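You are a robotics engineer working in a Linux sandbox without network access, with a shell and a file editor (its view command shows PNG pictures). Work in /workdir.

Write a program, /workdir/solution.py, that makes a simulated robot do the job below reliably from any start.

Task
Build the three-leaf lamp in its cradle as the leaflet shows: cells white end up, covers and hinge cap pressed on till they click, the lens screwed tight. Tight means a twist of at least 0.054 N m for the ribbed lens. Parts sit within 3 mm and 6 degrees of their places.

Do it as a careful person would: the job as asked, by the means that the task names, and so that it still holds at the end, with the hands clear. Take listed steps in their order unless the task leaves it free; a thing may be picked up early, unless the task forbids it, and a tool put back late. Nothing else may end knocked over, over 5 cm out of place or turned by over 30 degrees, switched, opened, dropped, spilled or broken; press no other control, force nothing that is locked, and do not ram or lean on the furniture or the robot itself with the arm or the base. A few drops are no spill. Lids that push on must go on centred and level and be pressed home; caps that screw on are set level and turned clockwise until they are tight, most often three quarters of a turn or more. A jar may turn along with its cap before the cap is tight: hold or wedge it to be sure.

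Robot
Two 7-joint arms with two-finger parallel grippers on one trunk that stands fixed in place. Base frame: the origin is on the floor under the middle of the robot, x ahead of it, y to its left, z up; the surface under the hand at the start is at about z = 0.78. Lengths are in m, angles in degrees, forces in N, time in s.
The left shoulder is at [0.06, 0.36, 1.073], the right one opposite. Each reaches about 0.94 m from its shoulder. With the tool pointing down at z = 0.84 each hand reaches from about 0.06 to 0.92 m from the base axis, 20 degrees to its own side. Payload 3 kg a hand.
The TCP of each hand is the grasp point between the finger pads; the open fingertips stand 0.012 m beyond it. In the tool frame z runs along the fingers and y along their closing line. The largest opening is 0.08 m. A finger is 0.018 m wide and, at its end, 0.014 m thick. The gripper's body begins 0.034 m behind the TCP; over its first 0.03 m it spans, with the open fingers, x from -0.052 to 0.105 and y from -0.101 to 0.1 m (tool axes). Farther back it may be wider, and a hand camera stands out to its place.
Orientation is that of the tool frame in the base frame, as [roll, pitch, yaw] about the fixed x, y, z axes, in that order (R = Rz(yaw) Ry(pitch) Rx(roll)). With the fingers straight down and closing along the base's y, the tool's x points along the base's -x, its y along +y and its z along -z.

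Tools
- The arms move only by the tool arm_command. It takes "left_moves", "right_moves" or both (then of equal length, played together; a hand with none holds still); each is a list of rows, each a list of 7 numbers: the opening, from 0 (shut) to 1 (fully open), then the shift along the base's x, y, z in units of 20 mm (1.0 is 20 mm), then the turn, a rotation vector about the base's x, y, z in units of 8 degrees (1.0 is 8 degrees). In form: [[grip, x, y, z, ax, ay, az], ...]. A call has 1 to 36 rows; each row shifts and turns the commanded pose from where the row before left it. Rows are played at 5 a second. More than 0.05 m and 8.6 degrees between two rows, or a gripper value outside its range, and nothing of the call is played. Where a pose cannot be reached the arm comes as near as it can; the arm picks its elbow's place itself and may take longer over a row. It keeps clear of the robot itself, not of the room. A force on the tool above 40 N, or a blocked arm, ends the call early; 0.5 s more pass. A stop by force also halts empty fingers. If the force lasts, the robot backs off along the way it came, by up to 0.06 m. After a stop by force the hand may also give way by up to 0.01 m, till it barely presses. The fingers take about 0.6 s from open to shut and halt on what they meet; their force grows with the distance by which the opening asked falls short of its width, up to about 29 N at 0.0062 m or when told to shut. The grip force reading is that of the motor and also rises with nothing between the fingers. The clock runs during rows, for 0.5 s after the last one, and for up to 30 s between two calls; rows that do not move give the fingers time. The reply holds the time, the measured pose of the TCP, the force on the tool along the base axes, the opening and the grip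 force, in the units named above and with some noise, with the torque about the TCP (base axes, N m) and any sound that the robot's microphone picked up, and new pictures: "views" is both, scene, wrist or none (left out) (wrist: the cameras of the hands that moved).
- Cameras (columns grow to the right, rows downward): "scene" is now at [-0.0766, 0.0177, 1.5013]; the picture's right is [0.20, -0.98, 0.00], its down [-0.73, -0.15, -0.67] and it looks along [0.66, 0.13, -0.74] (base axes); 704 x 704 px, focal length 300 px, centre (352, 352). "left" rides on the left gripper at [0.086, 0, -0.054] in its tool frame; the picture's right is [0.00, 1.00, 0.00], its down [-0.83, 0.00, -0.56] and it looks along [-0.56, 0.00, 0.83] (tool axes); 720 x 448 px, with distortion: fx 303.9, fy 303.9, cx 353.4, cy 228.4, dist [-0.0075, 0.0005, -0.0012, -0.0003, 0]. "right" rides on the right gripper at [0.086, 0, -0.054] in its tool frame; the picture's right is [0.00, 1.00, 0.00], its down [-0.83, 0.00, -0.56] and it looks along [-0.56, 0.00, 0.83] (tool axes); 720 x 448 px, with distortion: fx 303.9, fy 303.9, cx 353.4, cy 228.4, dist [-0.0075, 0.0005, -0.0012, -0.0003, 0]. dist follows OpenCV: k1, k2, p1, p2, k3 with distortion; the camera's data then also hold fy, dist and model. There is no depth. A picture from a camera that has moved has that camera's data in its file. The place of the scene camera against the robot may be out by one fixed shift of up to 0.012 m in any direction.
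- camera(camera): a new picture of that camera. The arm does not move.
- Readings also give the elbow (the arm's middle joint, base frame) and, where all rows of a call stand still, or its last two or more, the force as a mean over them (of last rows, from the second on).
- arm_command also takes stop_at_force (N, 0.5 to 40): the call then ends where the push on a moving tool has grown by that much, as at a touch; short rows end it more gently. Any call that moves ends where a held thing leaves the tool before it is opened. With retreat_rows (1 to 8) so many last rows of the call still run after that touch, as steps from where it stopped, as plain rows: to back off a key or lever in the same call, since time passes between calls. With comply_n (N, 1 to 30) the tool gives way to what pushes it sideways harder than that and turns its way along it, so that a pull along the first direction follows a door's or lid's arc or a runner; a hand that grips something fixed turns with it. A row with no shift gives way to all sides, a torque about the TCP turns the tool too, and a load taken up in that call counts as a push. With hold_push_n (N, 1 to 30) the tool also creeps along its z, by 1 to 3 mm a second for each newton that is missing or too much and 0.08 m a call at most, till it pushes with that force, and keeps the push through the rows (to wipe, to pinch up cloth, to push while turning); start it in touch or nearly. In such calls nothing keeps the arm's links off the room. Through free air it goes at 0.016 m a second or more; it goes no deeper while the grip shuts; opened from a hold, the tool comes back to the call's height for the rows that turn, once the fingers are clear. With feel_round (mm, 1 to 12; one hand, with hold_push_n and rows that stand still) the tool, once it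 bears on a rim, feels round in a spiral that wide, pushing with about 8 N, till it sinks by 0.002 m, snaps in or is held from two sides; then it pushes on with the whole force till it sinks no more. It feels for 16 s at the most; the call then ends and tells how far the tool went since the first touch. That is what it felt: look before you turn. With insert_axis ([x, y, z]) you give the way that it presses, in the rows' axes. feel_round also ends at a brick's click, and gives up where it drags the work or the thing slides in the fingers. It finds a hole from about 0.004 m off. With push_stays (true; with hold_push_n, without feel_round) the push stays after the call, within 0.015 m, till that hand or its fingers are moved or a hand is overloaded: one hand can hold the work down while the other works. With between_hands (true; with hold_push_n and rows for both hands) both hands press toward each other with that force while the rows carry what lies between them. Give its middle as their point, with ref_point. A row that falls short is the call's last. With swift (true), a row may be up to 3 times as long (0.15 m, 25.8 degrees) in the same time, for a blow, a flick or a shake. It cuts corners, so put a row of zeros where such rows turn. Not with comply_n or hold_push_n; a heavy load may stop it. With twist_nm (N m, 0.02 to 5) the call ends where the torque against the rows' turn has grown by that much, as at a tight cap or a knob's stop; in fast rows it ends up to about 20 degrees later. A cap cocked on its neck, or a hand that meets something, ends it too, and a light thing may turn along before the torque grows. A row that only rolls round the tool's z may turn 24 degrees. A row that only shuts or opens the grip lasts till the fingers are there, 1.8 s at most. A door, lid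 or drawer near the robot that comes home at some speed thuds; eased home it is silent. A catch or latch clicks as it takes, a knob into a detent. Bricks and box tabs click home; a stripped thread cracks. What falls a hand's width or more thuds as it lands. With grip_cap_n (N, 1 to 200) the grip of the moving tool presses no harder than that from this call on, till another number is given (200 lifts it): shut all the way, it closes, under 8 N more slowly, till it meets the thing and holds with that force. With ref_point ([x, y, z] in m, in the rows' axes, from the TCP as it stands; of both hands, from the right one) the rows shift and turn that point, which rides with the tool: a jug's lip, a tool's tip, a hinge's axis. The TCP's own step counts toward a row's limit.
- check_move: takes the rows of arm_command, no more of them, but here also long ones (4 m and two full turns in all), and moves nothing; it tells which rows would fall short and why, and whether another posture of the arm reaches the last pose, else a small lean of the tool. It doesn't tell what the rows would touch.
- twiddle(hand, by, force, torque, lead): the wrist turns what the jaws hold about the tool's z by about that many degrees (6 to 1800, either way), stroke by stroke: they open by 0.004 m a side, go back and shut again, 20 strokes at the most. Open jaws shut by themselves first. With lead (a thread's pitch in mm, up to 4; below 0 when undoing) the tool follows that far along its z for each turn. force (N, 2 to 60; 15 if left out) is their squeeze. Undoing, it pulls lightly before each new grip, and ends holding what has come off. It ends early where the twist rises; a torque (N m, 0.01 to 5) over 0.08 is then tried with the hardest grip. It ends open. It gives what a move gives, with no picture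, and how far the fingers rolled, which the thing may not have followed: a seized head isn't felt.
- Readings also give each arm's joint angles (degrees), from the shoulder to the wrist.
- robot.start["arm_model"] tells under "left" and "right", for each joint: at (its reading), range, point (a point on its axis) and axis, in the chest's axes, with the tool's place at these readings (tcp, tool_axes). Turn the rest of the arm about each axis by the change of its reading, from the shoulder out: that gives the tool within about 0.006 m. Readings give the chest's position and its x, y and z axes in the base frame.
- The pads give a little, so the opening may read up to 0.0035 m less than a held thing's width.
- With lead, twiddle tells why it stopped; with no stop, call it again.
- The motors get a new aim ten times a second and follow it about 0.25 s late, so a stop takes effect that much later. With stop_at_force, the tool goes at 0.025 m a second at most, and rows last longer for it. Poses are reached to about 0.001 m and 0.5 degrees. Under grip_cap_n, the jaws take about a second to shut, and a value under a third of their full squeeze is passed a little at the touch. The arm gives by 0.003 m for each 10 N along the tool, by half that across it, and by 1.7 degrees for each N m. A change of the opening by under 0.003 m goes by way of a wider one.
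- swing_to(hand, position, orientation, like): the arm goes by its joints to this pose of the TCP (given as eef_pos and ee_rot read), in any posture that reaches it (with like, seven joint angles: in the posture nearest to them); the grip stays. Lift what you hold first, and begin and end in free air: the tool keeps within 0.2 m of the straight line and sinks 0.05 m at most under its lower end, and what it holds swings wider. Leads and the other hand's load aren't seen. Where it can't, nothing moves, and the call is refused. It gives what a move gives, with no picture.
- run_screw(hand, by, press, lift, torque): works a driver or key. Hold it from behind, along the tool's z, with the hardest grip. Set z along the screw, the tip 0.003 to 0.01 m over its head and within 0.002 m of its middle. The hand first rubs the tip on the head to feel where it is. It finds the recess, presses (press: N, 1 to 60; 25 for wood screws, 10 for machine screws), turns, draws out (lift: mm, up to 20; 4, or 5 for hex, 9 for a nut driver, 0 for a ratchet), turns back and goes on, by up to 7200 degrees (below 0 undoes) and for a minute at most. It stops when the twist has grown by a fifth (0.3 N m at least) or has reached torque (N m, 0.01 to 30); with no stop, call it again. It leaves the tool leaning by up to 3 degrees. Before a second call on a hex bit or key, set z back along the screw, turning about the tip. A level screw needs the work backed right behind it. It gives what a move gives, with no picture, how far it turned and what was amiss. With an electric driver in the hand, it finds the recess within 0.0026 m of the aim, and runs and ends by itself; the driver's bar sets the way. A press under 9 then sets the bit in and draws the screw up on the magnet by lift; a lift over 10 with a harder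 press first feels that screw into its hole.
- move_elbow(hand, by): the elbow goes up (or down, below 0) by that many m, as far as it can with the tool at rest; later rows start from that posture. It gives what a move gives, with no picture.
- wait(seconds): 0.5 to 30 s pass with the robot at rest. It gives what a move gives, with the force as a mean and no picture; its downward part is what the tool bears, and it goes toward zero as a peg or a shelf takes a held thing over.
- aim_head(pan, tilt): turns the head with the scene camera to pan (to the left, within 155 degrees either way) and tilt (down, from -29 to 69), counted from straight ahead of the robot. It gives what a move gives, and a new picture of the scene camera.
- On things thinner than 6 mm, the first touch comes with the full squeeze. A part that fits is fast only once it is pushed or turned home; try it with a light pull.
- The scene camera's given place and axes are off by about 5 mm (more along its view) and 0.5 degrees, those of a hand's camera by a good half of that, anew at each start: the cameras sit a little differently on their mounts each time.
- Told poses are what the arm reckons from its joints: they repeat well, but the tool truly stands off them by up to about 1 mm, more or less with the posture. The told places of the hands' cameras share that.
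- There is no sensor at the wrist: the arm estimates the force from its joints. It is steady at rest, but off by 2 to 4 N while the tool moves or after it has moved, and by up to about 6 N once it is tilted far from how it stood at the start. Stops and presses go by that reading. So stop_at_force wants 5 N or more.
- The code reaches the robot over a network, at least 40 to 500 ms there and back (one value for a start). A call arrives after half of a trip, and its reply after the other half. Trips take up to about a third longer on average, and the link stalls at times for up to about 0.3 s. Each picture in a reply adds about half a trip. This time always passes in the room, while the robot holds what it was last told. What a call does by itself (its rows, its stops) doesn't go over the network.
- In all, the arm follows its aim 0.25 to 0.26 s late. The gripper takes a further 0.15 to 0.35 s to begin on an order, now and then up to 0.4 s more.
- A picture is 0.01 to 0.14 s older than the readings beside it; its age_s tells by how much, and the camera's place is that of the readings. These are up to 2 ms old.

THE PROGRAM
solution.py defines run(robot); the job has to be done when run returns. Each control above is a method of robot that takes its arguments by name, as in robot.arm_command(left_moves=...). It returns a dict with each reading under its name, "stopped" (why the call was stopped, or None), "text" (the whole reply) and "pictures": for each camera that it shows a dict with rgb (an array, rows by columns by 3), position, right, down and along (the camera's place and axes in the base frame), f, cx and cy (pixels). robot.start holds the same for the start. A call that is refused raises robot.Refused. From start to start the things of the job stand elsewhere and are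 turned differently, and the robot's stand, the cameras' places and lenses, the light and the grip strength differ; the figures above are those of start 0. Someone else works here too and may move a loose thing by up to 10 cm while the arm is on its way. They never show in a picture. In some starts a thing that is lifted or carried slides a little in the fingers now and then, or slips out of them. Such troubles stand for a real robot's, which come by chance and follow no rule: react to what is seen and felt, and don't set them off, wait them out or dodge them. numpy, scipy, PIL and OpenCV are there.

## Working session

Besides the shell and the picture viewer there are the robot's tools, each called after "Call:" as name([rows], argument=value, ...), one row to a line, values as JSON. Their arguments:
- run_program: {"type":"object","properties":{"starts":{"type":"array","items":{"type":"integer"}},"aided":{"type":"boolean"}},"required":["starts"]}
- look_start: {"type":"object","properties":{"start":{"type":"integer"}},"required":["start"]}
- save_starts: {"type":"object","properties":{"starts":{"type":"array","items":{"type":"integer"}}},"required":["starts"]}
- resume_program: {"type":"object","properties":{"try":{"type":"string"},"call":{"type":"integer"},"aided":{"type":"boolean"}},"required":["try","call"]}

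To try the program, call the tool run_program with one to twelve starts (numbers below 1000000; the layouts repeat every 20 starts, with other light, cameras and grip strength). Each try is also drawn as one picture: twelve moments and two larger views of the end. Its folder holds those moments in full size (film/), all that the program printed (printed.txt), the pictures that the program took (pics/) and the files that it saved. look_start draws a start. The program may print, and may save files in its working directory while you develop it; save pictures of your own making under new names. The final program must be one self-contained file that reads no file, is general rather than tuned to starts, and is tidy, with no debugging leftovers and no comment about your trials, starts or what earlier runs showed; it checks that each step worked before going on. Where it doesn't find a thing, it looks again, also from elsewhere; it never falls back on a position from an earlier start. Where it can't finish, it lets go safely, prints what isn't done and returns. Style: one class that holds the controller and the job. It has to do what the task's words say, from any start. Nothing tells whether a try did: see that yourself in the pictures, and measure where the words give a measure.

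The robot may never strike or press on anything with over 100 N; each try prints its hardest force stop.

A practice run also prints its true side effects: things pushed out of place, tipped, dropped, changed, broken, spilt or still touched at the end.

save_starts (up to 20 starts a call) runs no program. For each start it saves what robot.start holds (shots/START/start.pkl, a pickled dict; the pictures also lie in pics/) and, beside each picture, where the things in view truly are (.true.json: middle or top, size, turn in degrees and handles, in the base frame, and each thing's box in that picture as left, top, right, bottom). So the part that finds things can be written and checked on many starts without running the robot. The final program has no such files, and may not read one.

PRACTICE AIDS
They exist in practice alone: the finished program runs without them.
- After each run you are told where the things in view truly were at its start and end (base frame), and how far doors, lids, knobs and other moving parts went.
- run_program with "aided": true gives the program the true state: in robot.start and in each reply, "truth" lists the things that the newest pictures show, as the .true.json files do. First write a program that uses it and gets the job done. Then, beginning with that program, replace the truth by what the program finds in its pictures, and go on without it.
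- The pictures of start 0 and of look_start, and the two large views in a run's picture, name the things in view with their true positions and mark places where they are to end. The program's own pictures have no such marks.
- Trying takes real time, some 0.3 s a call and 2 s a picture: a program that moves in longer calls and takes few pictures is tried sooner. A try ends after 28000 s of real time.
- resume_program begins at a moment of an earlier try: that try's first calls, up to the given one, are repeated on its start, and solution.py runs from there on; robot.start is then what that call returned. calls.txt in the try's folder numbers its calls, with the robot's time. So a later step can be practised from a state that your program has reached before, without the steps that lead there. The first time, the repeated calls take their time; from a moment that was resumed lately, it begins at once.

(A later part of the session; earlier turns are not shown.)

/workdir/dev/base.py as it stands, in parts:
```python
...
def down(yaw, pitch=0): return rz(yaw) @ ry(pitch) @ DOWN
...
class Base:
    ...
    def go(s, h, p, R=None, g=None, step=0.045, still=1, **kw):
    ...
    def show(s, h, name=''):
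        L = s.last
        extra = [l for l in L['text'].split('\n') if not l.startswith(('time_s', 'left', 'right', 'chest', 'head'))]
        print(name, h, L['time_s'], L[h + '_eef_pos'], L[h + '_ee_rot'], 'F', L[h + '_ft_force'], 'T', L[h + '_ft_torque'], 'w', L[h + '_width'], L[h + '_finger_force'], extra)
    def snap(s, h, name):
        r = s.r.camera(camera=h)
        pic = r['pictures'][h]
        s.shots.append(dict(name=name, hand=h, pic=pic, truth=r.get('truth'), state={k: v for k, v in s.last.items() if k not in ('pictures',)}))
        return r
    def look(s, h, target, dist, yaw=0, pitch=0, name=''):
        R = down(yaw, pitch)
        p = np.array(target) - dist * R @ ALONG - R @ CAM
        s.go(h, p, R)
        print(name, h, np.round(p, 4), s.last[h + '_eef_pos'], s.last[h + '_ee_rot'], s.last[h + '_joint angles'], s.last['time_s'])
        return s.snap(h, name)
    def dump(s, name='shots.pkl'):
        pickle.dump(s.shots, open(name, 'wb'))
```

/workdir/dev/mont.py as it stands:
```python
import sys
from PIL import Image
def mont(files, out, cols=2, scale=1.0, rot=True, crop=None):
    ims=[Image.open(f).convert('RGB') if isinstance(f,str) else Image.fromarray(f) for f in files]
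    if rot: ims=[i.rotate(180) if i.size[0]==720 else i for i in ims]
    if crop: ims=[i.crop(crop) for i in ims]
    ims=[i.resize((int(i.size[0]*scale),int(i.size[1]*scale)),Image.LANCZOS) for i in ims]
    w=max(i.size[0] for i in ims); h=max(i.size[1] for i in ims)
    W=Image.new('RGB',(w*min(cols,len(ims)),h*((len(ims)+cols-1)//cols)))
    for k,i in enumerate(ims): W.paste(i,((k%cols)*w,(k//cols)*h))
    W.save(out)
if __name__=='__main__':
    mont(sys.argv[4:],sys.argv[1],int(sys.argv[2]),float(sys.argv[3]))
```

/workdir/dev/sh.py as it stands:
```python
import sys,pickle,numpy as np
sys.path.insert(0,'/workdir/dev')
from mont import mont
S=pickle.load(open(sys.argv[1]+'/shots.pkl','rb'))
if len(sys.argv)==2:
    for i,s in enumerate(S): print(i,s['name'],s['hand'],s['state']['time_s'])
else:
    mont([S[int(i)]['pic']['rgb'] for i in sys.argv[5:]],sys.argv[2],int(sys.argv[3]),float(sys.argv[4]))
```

View /workdir/v/a.png

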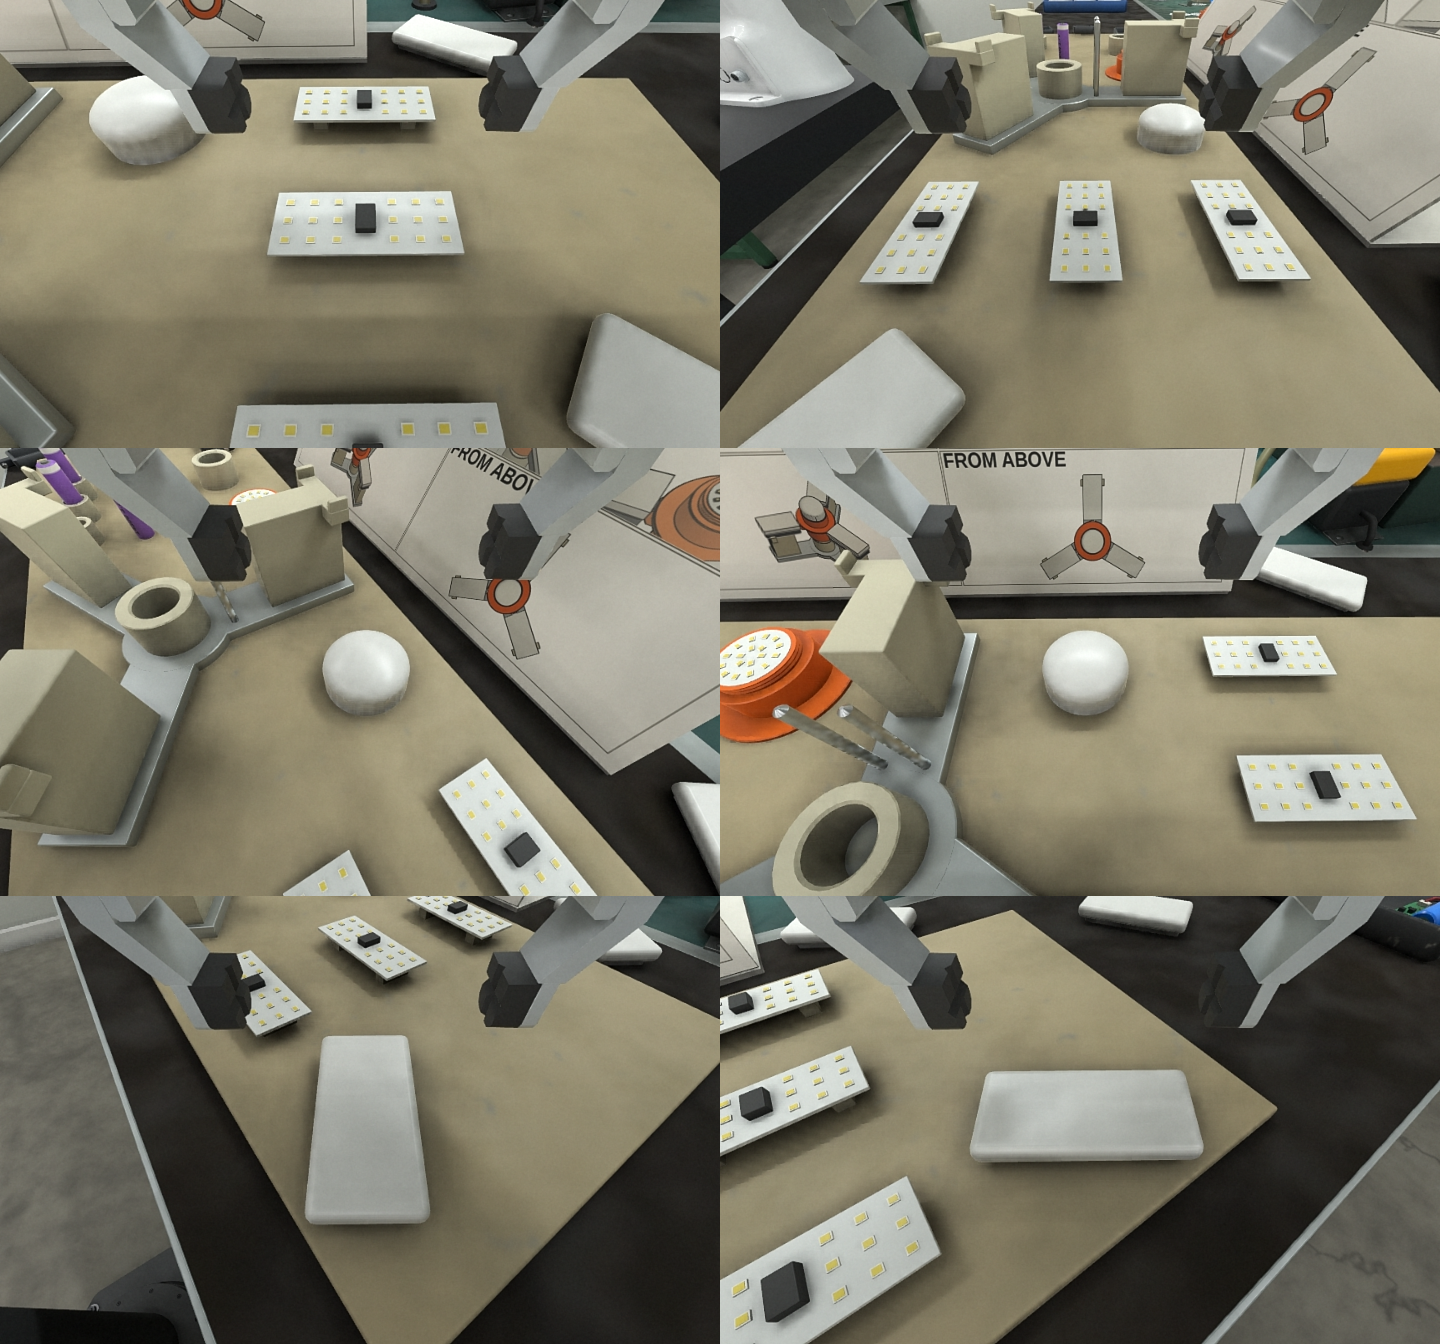

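```bash
cd /workdir && cat > dev/meas.py <<'EOF'
import sys,pickle,numpy as np,cv2
from scipy.spatial.transform import Rotation as Rot
from scipy.optimize import least_squares
from PIL import Image, ImageDraw
def load(run): return pickle.load(open(f'/workdir/runs/{run}/shots.pkl','rb'))
def campose(pic,cal=np.zeros(6)):
    R=np.array([pic['right'],pic['down'],pic['along']]).T
    U,_,V=np.linalg.svd(R); R=U@V
    return R@Rot.from_rotvec(cal[3:]).as_matrix(), np.array(pic['position'])+R@cal[:3]
def proj(pic,P,cal=np.zeros(6)):
    R,t=campose(pic,cal); Q=(np.atleast_2d(P)-t)@R
    x,y=Q[:,0]/Q[:,2],Q[:,1]/Q[:,2]
    k1,k2,p1,p2,k3=pic.get('dist',np.zeros(5)); r2=x*x+y*y; d=1+k1*r2+k2*r2*r2
    return np.stack([pic['f']*(x*d+2*p1*x*y+p2*(r2+2*x*x))+pic['cx'],pic.get('fy',pic['f'])*(y*d+p1*(r2+2*y*y)+2*p2*x*y)+pic['cy']],1)
def rays(pic,uv,cal=np.zeros(6)):
    K=np.array([[pic['f'],0,pic['cx']],[0,pic.get('fy',pic['f']),pic['cy']],[0,0,1.]])
    n=cv2.undistortPoints(np.array(uv,float).reshape(-1,1,2),K,np.array(pic.get('dist',np.zeros(5)),float)).reshape(-1,2)
    R,t=campose(pic,cal); d=np.c_[n,np.ones(len(n))]@R.T
    return t,d/np.linalg.norm(d,axis=1)[:,None]
def tri(obs):
    A=np.zeros((3,3));b=np.zeros(3)
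    for t,d in obs:
        M=np.eye(3)-np.outer(d,d);A+=M;b+=M@t
    return np.linalg.solve(A,b)
def rect(pic,cal,o,ex,ey,xr,yr,res=0.0002,grid=0.01):
    xs=np.arange(xr[0],xr[1],res); ys=np.arange(yr[1],yr[0],-res)
    X,Y=np.meshgrid(xs,ys); P=np.array(o)+X.reshape(-1,1)*np.array(ex)+Y.reshape(-1,1)*np.array(ey)
    uv=proj(pic,P,cal).astype(np.float32).reshape(*X.shape,2)
    im=cv2.remap(pic['rgb'],uv[...,0],uv[...,1],cv2.INTER_CUBIC)
    if grid:
        ov=im.copy()
        for g in np.arange(np.ceil(xr[0]/grid),xr[1]/grid):
            u=int(round((g*grid-xr[0])/res)); cv2.line(ov,(u,0),(u,im.shape[0]),(0,255,255),1)
        for g in np.arange(np.ceil(yr[0]/grid),yr[1]/grid):
            v=int(round((yr[1]-g*grid)/res)); cv2.line(ov,(0,v),(im.shape[1],v),(0,255,255),1)
        im=cv2.addWeighted(im,0.75,ov,0.25,0)
        for g in np.arange(np.ceil(xr[0]/grid),xr[1]/grid):
            u=int(round((g*grid-xr[0])/res)); cv2.putText(im,'%d'%round(g*grid*1000),(u+1,11),0,0.38,(255,255,0),1)
        for g in np.arange(np.ceil(yr[0]/grid),yr[1]/grid):
            v=int(round((yr[1]-g*grid)/res)); cv2.putText(im,'%d'%round(g*grid*1000),(0,v-1),0,0.38,(255,255,0),1)
    return im
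def tile(ims,out,cols):
    w=max(i.shape[1] for i in ims); h=max(i.shape[0] for i in ims)
    W=np.zeros((h*((len(ims)+cols-1)//cols),w*min(cols,len(ims)),3),np.uint8)
    for k,i in enumerate(ims): W[(k//cols)*h:(k//cols)*h+i.shape[0],(k%cols)*w:(k%cols)*w+i.shape[1]]=i
    Image.fromarray(W).save(out)
def zoom(rgb,box,k,gain=1.0,step=10):
    x0,y0,x1,y1=box
    im=cv2.resize(np.clip(rgb[y0:y1,x0:x1]*gain,0,255).astype(np.uint8),None,fx=k,fy=k,interpolation=cv2.INTER_CUBIC)
    if step:
      for x in range((x0+step-1)//step*step,x1,step):
        u=int((x-x0+.5)*k); cv2.line(im,(u,0),(u,6),(255,255,0),1); 
        if x%(2*step)==0: cv2.putText(im,str(x),(u-10,18),0,0.35,(255,255,0),1)
      for y in range((y0+step-1)//step*step,y1,step):
        v=int((y-y0+.5)*k); cv2.line(im,(0,v),(6,v),(255,255,0),1)
        if y%(2*step)==0: cv2.putText(im,str(y),(8,v+4),0,0.35,(255,255,0),1)
    return im
EOF
cat > dev/ba.py <<'EOF'
from meas import *
S=load('003_start0')+[s for s in load('002_start0')[:8] if s.setdefault('hand','left')]
out={}
for hand in ('left','right'):
    V=[s['pic'] for s in S if s['hand']==hand]
    sift=cv2.SIFT_create(contrastThreshold=0.02,enable_precise_upscale=True)
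    m=np.full((448,720),255,np.uint8); m[300:]=0
    F=[sift.detectAndCompute(cv2.cvtColor(p['rgb'],cv2.COLOR_RGB2GRAY),m) for p in V]
    M=[]
    for i in range(len(V)):
        for j in range(i):
            if np.linalg.norm(V[i]['position']-V[j]['position'])<0.03: continue
            mm=[a for a,b in cv2.BFMatcher().knnMatch(F[i][1],F[j][1],k=2) if a.distance<0.7*b.distance]
            if len(mm)<3: continue
            a=np.array([F[i][0][x.queryIdx].pt for x in mm]); b=np.array([F[j][0][x.trainIdx].pt for x in mm])
            M.append([i,j,a,b])
    def res(x,M,split=False):
        r=[]
        for i,j,a,b in M:
            t1,d1=rays(V[i],a,x[:6]*1e-3);t2,d2=rays(V[j],b,x[:6]*1e-3)
            n=np.cross(d1,d2); s=np.linalg.norm(n,axis=1); n/=s[:,None]
            l1=np.einsum('ij,ij->i',np.cross(t2-t1,d2),n)/s; l2=np.einsum('ij,ij->i',np.cross(t2-t1,d1),n)/s
            e=(n@(t2-t1))/np.hypot(l1,l2)*304
            if split: e[(l1<0.05)|(l2<0.05)|(l1>0.6)]=99
            r.append(e)
        return r if split else np.concatenate(r+[x*0.01])
    x=np.zeros(6)
    for th in (8,3,1.5):
        K=[[i,j,a[abs(e)<th],b[abs(e)<th]] for (i,j,a,b),e in zip(M,res(x,M,True)) if (abs(e)<th).sum()>2]
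        f=least_squares(res,x,args=(K,),loss='cauchy',f_scale=0.5); x=f.x
        print(hand,len(K),len(f.fun),np.round(x,2),np.median(abs(f.fun)),np.round(np.sqrt(np.diag(np.linalg.inv(f.jac.T@f.jac)))*.5,2))
    out[hand]=x*1e-3
pickle.dump(out,open('/workdir/dev/cal0.pkl','wb'))
EOF
cd dev && python3 ba.py && python3 -c "
from meas import *
S=load('003_start0'); cal=pickle.load(open('cal0.pkl','rb'))['left']
p=S[5]['pic']
tile([rect(p,cal,[.5,.15,z],[1,0,0],[0,1,0],(-0.04,0.135),(-0.035,0.035),0.00015) for z in (0.794,0.818,0.856)],'../v/a.png',1)
tile([zoom(S[1]['pic']['rgb'],(130,290,330,448),5),zoom(S[0]['pic']['rgb'],(400,290,600,448),5)],'../v/b.png',2)
"
```

```text
left 90 2230 [ 1.45  2.63 -0.19  2.9  -0.96 -3.29] 0.2763226836941234 [0.11 0.2  0.21 0.6  0.39 0.15]
left 69 2043 [ 1.49  2.61 -0.19  2.7  -0.98 -3.31] 0.25072802418984474 [0.11 0.21 0.22 0.6  0.39 0.15]
left 57 1938 [ 1.48  2.66 -0.26  2.7  -0.97 -3.29] 0.23651517127483065 [0.11 0.21 0.23 0.6  0.4  0.15]
right 1 13 [ -2.85  -1.06  -0.72 -21.78  21.28  13.21] 0.15768012151449193 [ 6.8  49.48 49.77 16.86 34.55 47.99]
right 1 12 [ -2.72  -0.44  -0.3  -21.88  20.68  12.91] 0.11658250862257424 [ 6.7  49.43 49.75 16.53 34.33 47.67]
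right 1 12 [ -2.72  -0.44  -0.3  -21.88  20.68  12.91] 0.11658165541181645 [ 6.7  49.43 49.75 16.53 34.34 47.66]
```

View /workdir/v/a.png

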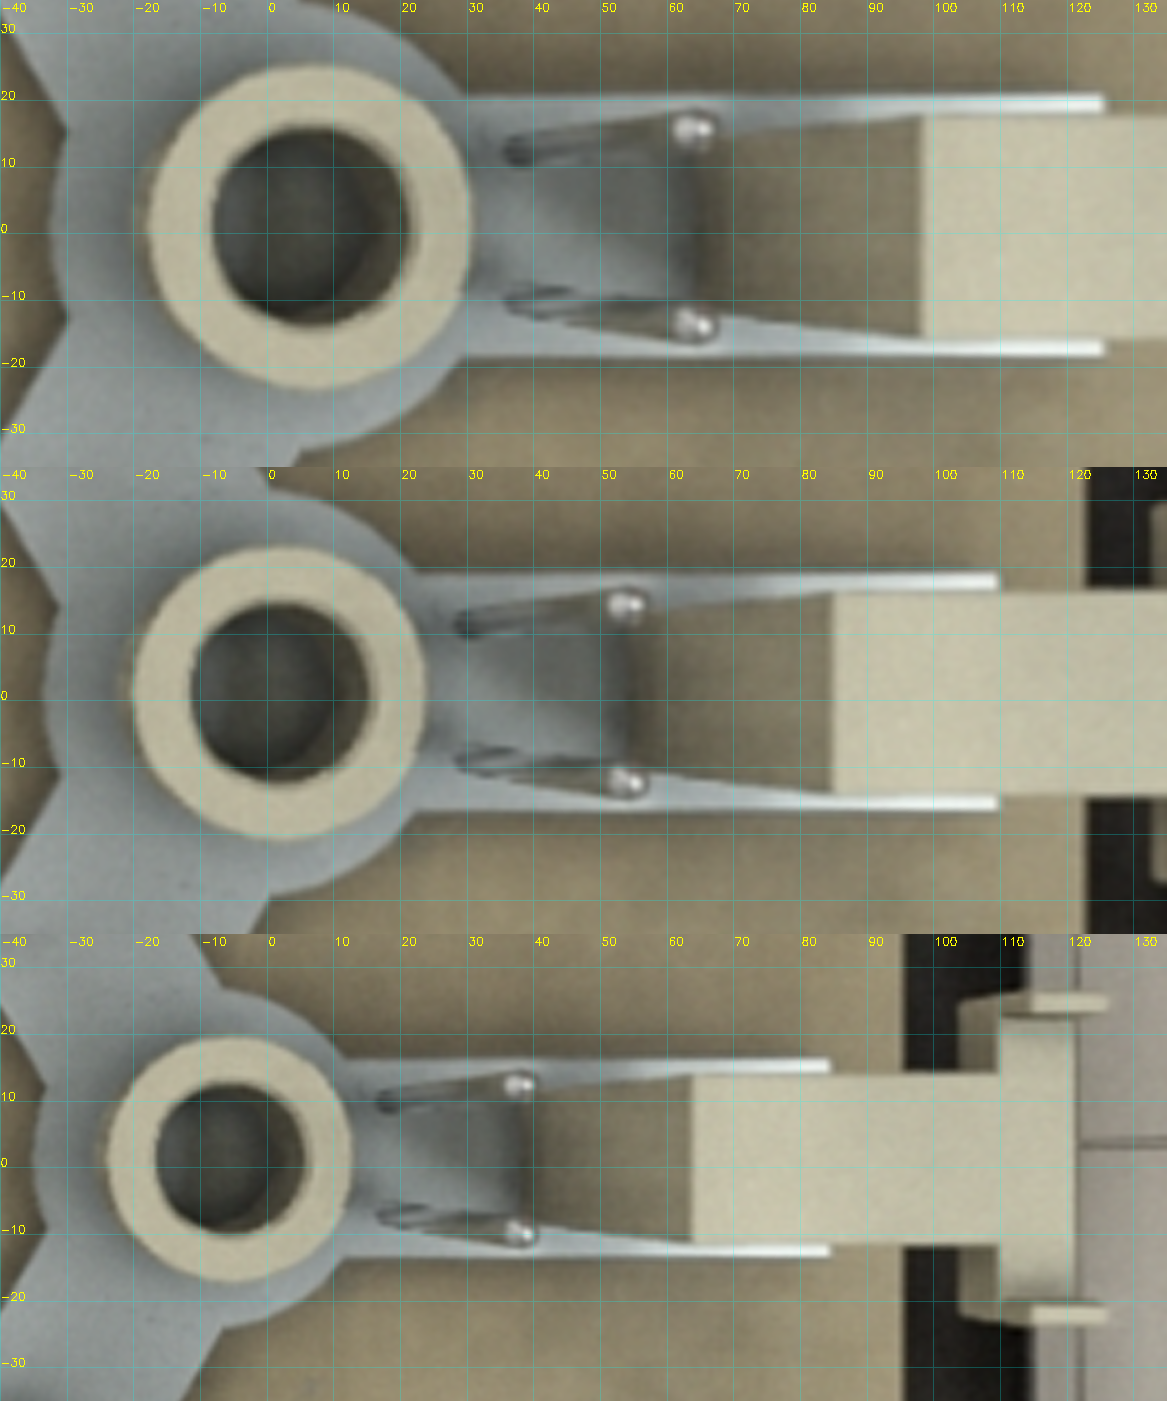

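View /workdir/v/b.png

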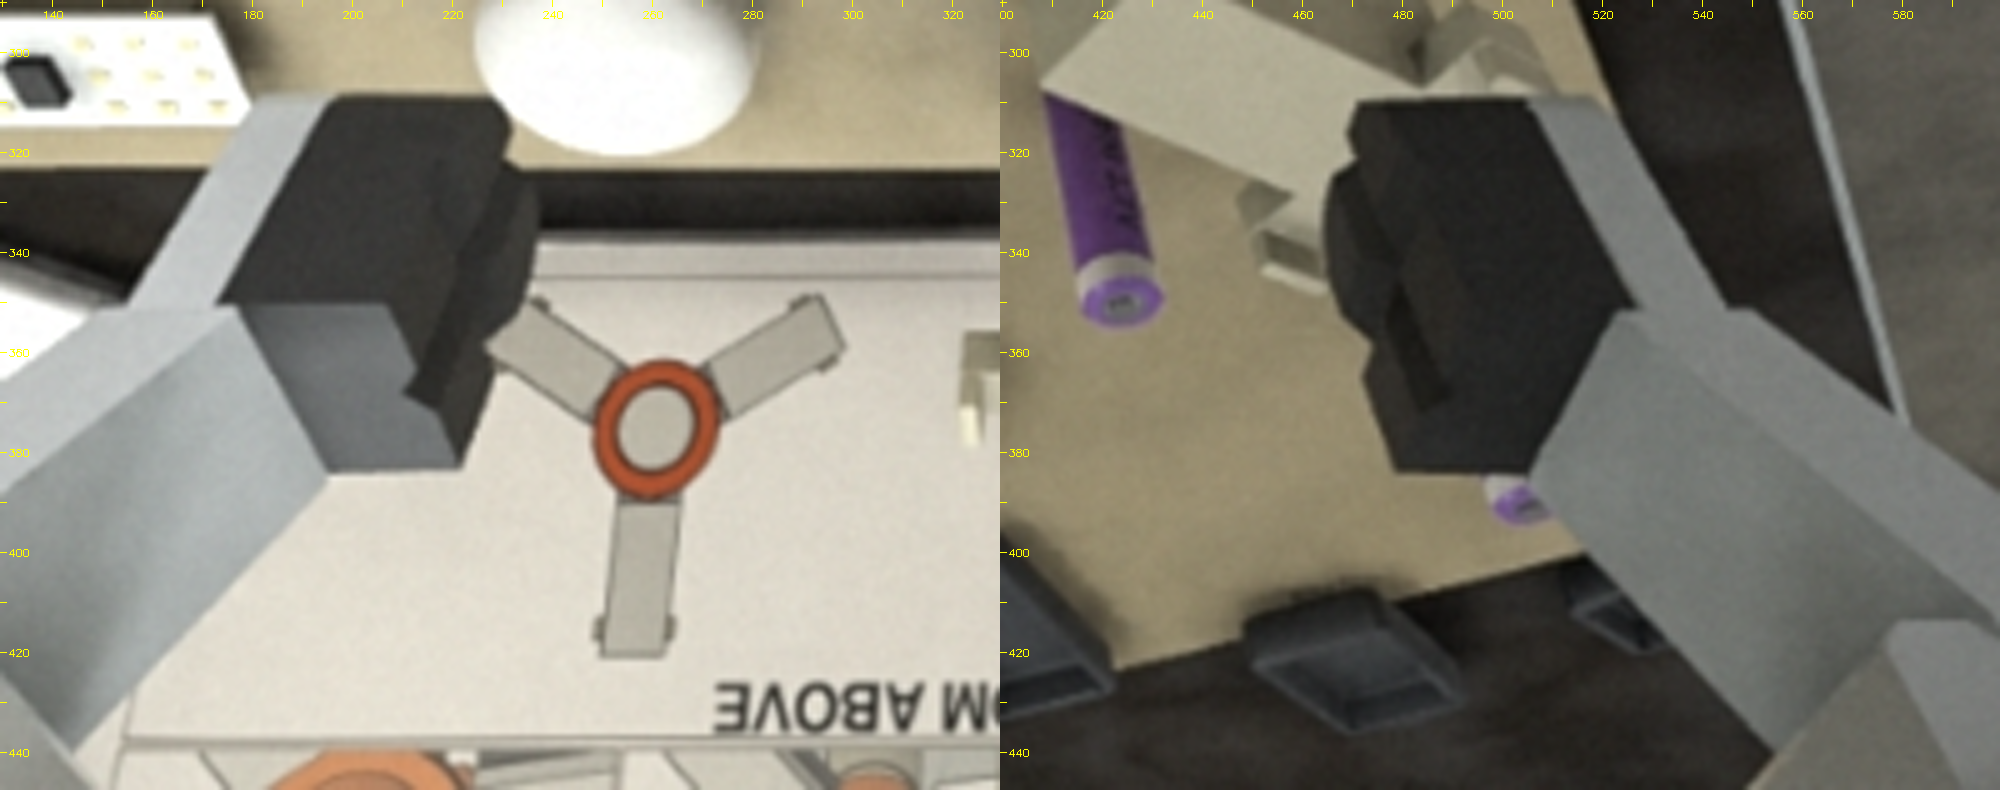

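```bash
cd /workdir && cat > dev/e1.py <<'EOF'

def run(robot):
    b = Base(robot)
    C = np.array([0.6, 0.0, 0.83])
    b.go('left', [0.45, 0.45, 1.10])
    for yaw, pitch, d in ((0, 0, .22), (0, 30, .22), (-50, 0, .22), (50, 0, .22), (110, 0, .22), (50, 25, .25), (0, -15, .3)):
        b.look('right', C, d, yaw, pitch, 'cradle')
    b.go('right', [0.45, -0.40, 1.10], down(0))
    for yaw, pitch, d in ((0, 0, .22), (0, 30, .22), (-50, 0, .22), (50, 0, .22), (-110, 0, .22), (-50, 25, .25), (0, -15, .3)):
        b.look('left', C, d, yaw, pitch, 'cradle')
    H = np.array([0.683, 0.208, 0.858])
    b.go('left', [0.65, 0.25, 1.0], down(0))
    b.look('left', H, 0.13, 20, 34, 'hub')
    b.look('left', H, 0.12, 20, 0, 'hub')
    b.look('left', H, 0.12, -70, 0, 'hub')
    r = b.look('left', H, 0.13, -40, -15, 'hub')
    print([t for t in r['truth'] if 'hub' in t['name']])
    b.look('left', [0.693, 0.096, 0.81], 0.15, -20, 30, 'cap')
    b.go('left', [0.683, 0.208, 0.93], down(20), g=0.9)
    b.snap('left', 'pre')
    b.go('left', [0.683, 0.208, 0.868], stop_at_force=8); b.show('left')
    b.snap('left', 'pre')
    b.hand('left', 0)
    b.snap('left', 'held')
    b.go('left', [0.683, 0.208, 0.97]); b.show('left')
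    P = np.array([0.5, 0.08, 1.02])
    b.go('left', P, down(0)); b.show('left')
    b.snap('left', 'held')
    b.go('right', [0.45, -0.25, 1.05], down(90, -56))
    b.look('right', P - [0, 0, 0.0], 0.25, 90, -56, 'side')
    b.look('right', P - [0, 0, 0.035], 0.17, 90, -56, 'side')
    b.go('left', P, down(-30)); b.snap('right', 'side')
    b.go('left', P, down(-60)); b.snap('right', 'side')
    b.go('left', P, down(-90)); b.snap('right', 'side')
    b.look('right', P - [0, 0, 0.0], 0.28, 90, -56, 'side')
    b.dump()
EOF
cat dev/base.py dev/e1.py > solution.py
```

```text
(no output)
```

Call:
run_program(starts=[12], aided=true)

```text
start 12: the program ran to its end; ended at 82 s after 63 calls; force stops 1, the hardest at 40 N; side effects: tl hub is still touched; picture: runs/004_start12/film.png
truly, at the start (base frame, m): orange hub middle [0.689, 0.21, 0.825], turned -70.0 degrees; purple cell middle [0.553, 0.245, 0.813], turned -90.0 degrees; grey leaf middle [0.515, 0.325, 0.794], turned 106.0 degrees; light strip middle [0.547, -0.205, 0.8], turned -90.0 degrees; purple cell middle [0.553, 0.2, 0.813], turned -90.0 degrees; grey leaf middle [0.625, 0.315, 0.794], turned 90.0 degrees; light strip middle [0.625, -0.205, 0.8], turned -90.0 degrees; purple cell middle [0.553, 0.155, 0.813], turned -90.0 degrees; grey leaf middle [0.814, 0.386, 0.787], turned -126.0 degrees; light strip middle [0.703, -0.205, 0.8], turned -90.0 degrees; opal cover middle [0.522, -0.395, 0.79], turned 178.0 degrees; opal cover middle [0.626, -0.288, 0.794], turned -179.0 degrees; opal cover middle [0.626, -0.403, 0.792], turned 119.0 degrees; orange hinge cap middle [0.693, 0.096, 0.801], turned -90.0 degrees; ribbed lens middle [0.799, -0.317, 0.793], turned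 -98.0 degrees; lamp cradle middle [0.622, 0.0, 0.825], turned -90.0 degrees
truly, at the end (base frame, m): orange hub middle [0.5, 0.074, 0.978], turned 180.0 degrees; purple cell middle [0.553, 0.245, 0.813], turned -90.0 degrees; grey leaf middle [0.515, 0.325, 0.794], turned 106.0 degrees; light strip middle [0.547, -0.205, 0.8], turned -90.0 degrees; purple cell middle [0.553, 0.2, 0.813], turned -90.0 degrees; grey leaf middle [0.625, 0.316, 0.794], turned 90.0 degrees; light strip middle [0.625, -0.205, 0.8], turned -90.0 degrees; purple cell middle [0.553, 0.155, 0.813], turned -90.0 degrees; grey leaf middle [0.814, 0.386, 0.787], turned -126.0 degrees; light strip middle [0.703, -0.205, 0.8], turned -90.0 degrees; opal cover middle [0.522, -0.395, 0.79], turned 178.0 degrees; opal cover middle [0.626, -0.288, 0.794], turned -179.0 degrees; opal cover middle [0.626, -0.403, 0.792], turned 119.0 degrees; orange hinge cap middle [0.693, 0.096, 0.801], turned -90.0 degrees; ribbed lens middle [0.799, -0.317, 0.793], turned -98.0 degrees; lamp cradle middle [0.622, 0.0, 0.825], turned -90.0 degrees
 left [0.5756 0.029  0.9578] [0.5758, 0.0293, 0.9576] [179.8, -0.3, 130.2] [12.0, 19.7, 22.2, 111.3, -9.8, 51.0, -10.6] 30.9
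cradle left [ 0.5756 -0.029   0.9578] [0.5757, -0.0297, 0.9576] [179.9, 0.1, -129.7] [29.6, 23.8, 8.3, 103.3, -4.2, 53.3, 90.1] 34.4
cradle left [0.613  0.0356 0.9578] [0.6139, 0.0358, 0.9572] [-180.0, -0.2, 69.6] [3.2, 26.0, 30.4, 104.2, -16.1, 54.1, -69.8] 39.4
cradle left [ 0.6095 -0.0113  0.9914] [0.6086, -0.0106, 0.992] [-180.0, -24.8, 130.3] [25.2, 43.7, 17.2, 64.2, -15.8, 98.3, -8.2] 42.1
cradle left [0.4697 0.     0.9958] [0.4693, -0.0003, 0.9959] [-179.8, 14.8, -180.0] [26.9, 0.7, 16.0, 132.9, -17.1, 36.6, 55.7] 44.6
hub left [0.721  0.2218 0.8951] [0.7206, 0.2214, 0.8945] [179.9, -34.1, -160.2] [5.5, 58.3, 3.2, 52.5, 12.4, 99.9, 26.3] 48.8
hub left [0.7003 0.2143 0.9032] [0.7008, 0.2151, 0.9035] [-180.0, 0.1, -159.8] [15.3, 29.8, -2.8, 102.4, 1.8, 47.8, 31.8] 50.7
hub left [0.6893 0.1907 0.9032] [0.689, 0.1908, 0.9035] [-179.9, -0.2, 109.7] [3.1, 29.7, 13.2, 103.4, -8.9, 48.1, -49.6] 53.9
hub left [0.6819 0.2089 0.9129] [0.6817, 0.2093, 0.9134] [179.8, 15.0, 140.2] [0.3, 22.7, 13.0, 117.7, 4.1, 26.8, -31.5] 55.8
[{'name': 'orange hub', 'centre': [0.689, 0.21, 0.825], 'size': [0.079, 0.07, 0.075], 'yaw': -70.0, 'tilt': 0, 'foot_top_z': [0.788, 0.863]}]
cap left [0.7271 0.0836 0.8698] [0.7216, 0.0965, 0.8748] [-178.0, -24.7, 157.3] [19.7, 71.7, 5.2, 29.7, -3.1, 103.4, 0.1] 58.0
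 left 63.8 [0.6827, 0.2079, 0.8676] [-180.0, -0.1, -160.1] F [-0.1, -1.1, 1.3] T [0.25, 0.03, 0.03] w 0.0722 0.1 []
hand left 65.5 [0.6827, 0.2078, 0.8677] [-180.0, -0.1, -160.1] F [-0.8, -2.0, 2.1] T [0.32, -0.02, 0.07] w 0.0544 30.3 []
 left 67.0 [0.6827, 0.2077, 0.9698] [-180.0, -0.1, -160.1] F [1.0, -2.3, -1.9] T [0.36, 0.19, 0.25] w 0.0544 30.1 []
 left 69.0 [0.5, 0.0801, 1.0205] [-180.0, 0.0, -179.7] F [1.8, -4.4, 0.6] T [0.59, 0.11, 0.24] w 0.0544 29.7 []
side right [ 0.5    -0.0771  1.0599] [0.4994, -0.0768, 1.0603] [180.0, 55.8, -89.7] [78.9, -14.0, -55.5, 138.8, 63.5, 44.6, -114.3] 74.2
stopped stopped in row 3 (right hand): the force on the tool passed its limit at 40 N (the readings are from after the stop) (hand on the other arm); the commanded pose is now the measured one
side right [0.5    0.0029 1.0253] [0.5006, -0.0144, 1.0324] [179.8, 55.7, -89.9] [84.7, -0.7, -55.9, 133.8, 78.7, 47.3, -120.0] 75.5
side right [ 0.5    -0.1071  1.0597] [0.5006, -0.1073, 1.0597] [-179.8, 56.2, -89.9] [74.7, -16.4, -55.2, 140.5, 60.6, 46.0, -114.9] 82.3
```

```bash
cd /workdir && python3 dev/sh.py runs/004_start12 | tr '\n' ';'; python3 dev/sh.py runs/004_start12 v/a.png 2 1.1 14 15 21 22 23 24 26 28
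```

```text
0 cradle right 5.3;1 cradle right 7.0;2 cradle right 9.4;3 cradle right 13.1;4 cradle right 15.6;5 cradle right 18.3;6 cradle right 20.8;7 cradle left 26.7;8 cradle left 28.4;9 cradle left 30.9;10 cradle left 34.4;11 cradle left 39.4;12 cradle left 42.1;13 cradle left 44.6;14 hub left 48.8;15 hub left 50.7;16 hub left 53.9;17 hub left 55.8;18 cap left 58.0;19 pre left 60.4;20 pre left 63.8;21 held left 65.5;22 held left 69.0;23 side right 74.2;24 side right 75.5;25 side right 77.4;26 side right 79.1;27 side right 80.8;28 side right 82.3;
```

View /workdir/v/a.png

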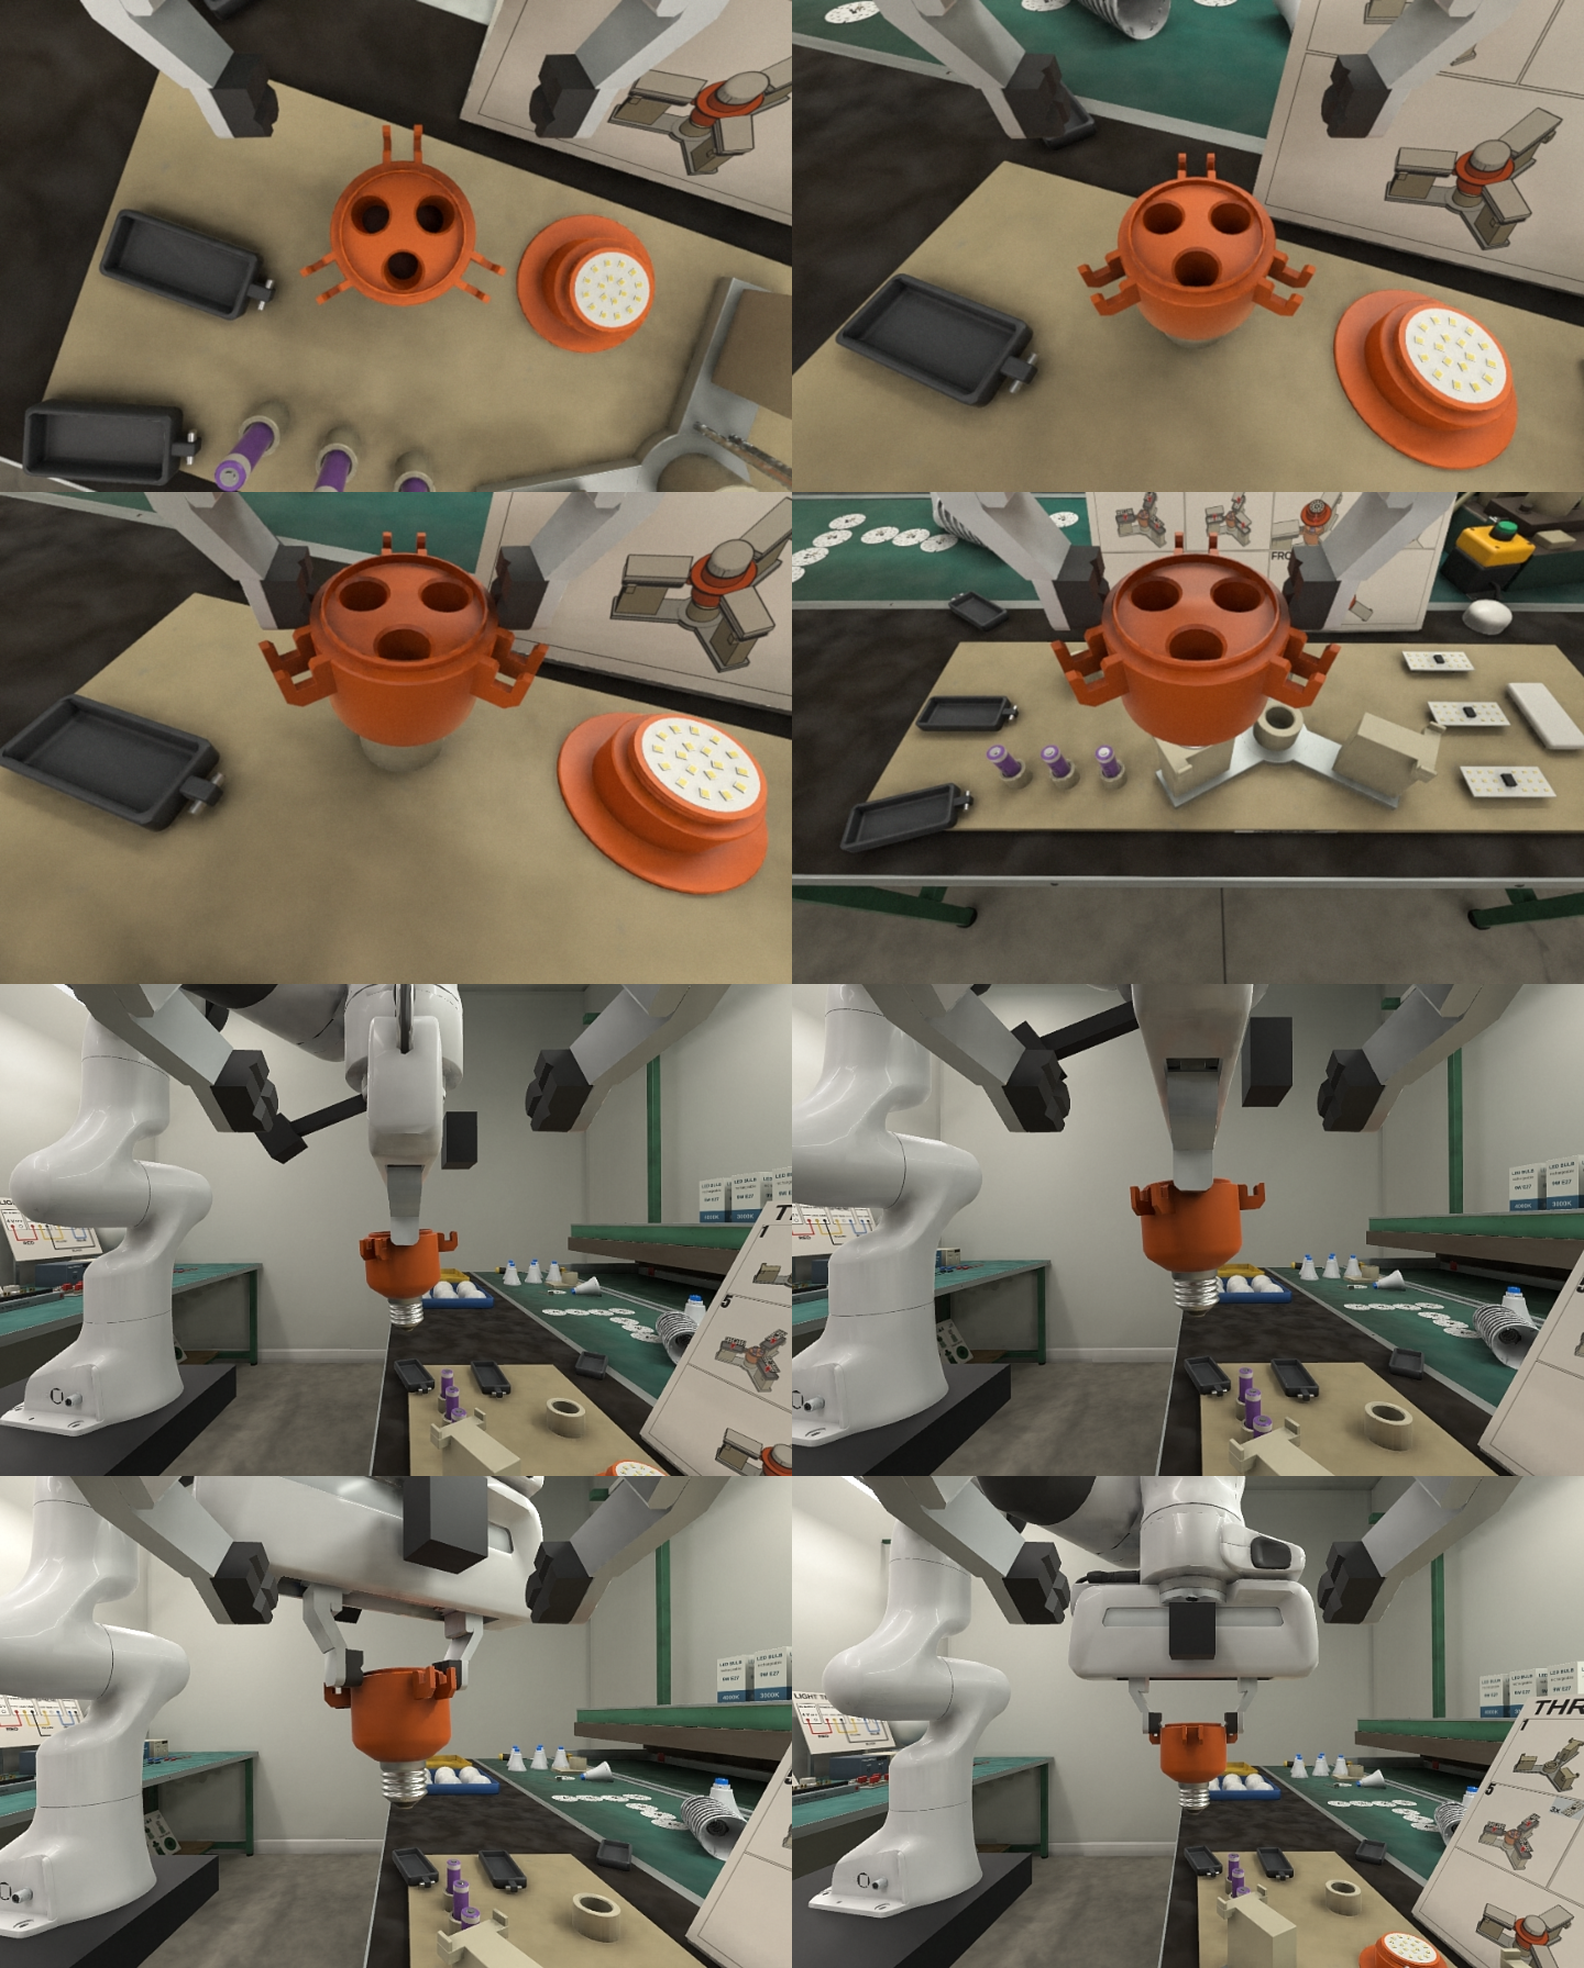

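```bash
cd /workdir/dev && sed -i "s/^S=load.*/S=[s for s in load(sys.argv[1]) if s['name'] in ('cradle','hub','cap','pre','cal')]/; s#'/workdir/dev/cal0.pkl'#sys.argv[2]#" ba.py && python3 ba.py 004_start12 cal12.pkl | sed -n '3p;6p' && python3 -c "
from meas import *
S=load('004_start12'); C=pickle.load(open('cal12.pkl','rb'))
def tool(s,h='left'):
    return np.array(s['state'][h+'_eef_pos']),Rot.from_euler('xyz',s['state'][h+'_ee_rot'],degrees=True).as_matrix()
p,R=tool(S[23]); a=rect(S[23]['pic'],C['right'],p,R[:,0],-R[:,2],(-0.07,0.12),(-0.03,0.16),0.00028)
p,R=tool(S[28]); b=rect(S[28]['pic'],C['right'],p,-R[:,1],-R[:,2],(-0.12,0.12),(-0.03,0.16),0.00028)
tile([a,b],'../v/a.png',2)
p,R=tool(S[24]); a=rect(S[24]['pic'],C['right'],p,R[:,0],-R[:,2],(-0.048,0.048),(-0.086,0.01),0.00013,0.005)
b=rect(S[14]['pic'],C['left'],[0.683,0.208,0.860],[np.cos(.349),np.sin(.349),0],[-np.sin(.349),np.cos(.349),0],(-0.048,0.048),(-0.048,0.048),0.00013,0.005)
tile([a,b],'../v/b.png',2)
"
```

```text
left 37 427 [ 0.56 -1.85 -0.15 -0.73 -2.19 -0.4 ] 0.2761820541533899 [0.2  0.33 0.3  1.11 0.85 0.71]
right 12 115 [ 0.63 -0.7   2.07 -4.34 -3.02  5.18] 0.21832419019520968 [0.67 0.96 1.7  3.86 2.69 3.59]
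```

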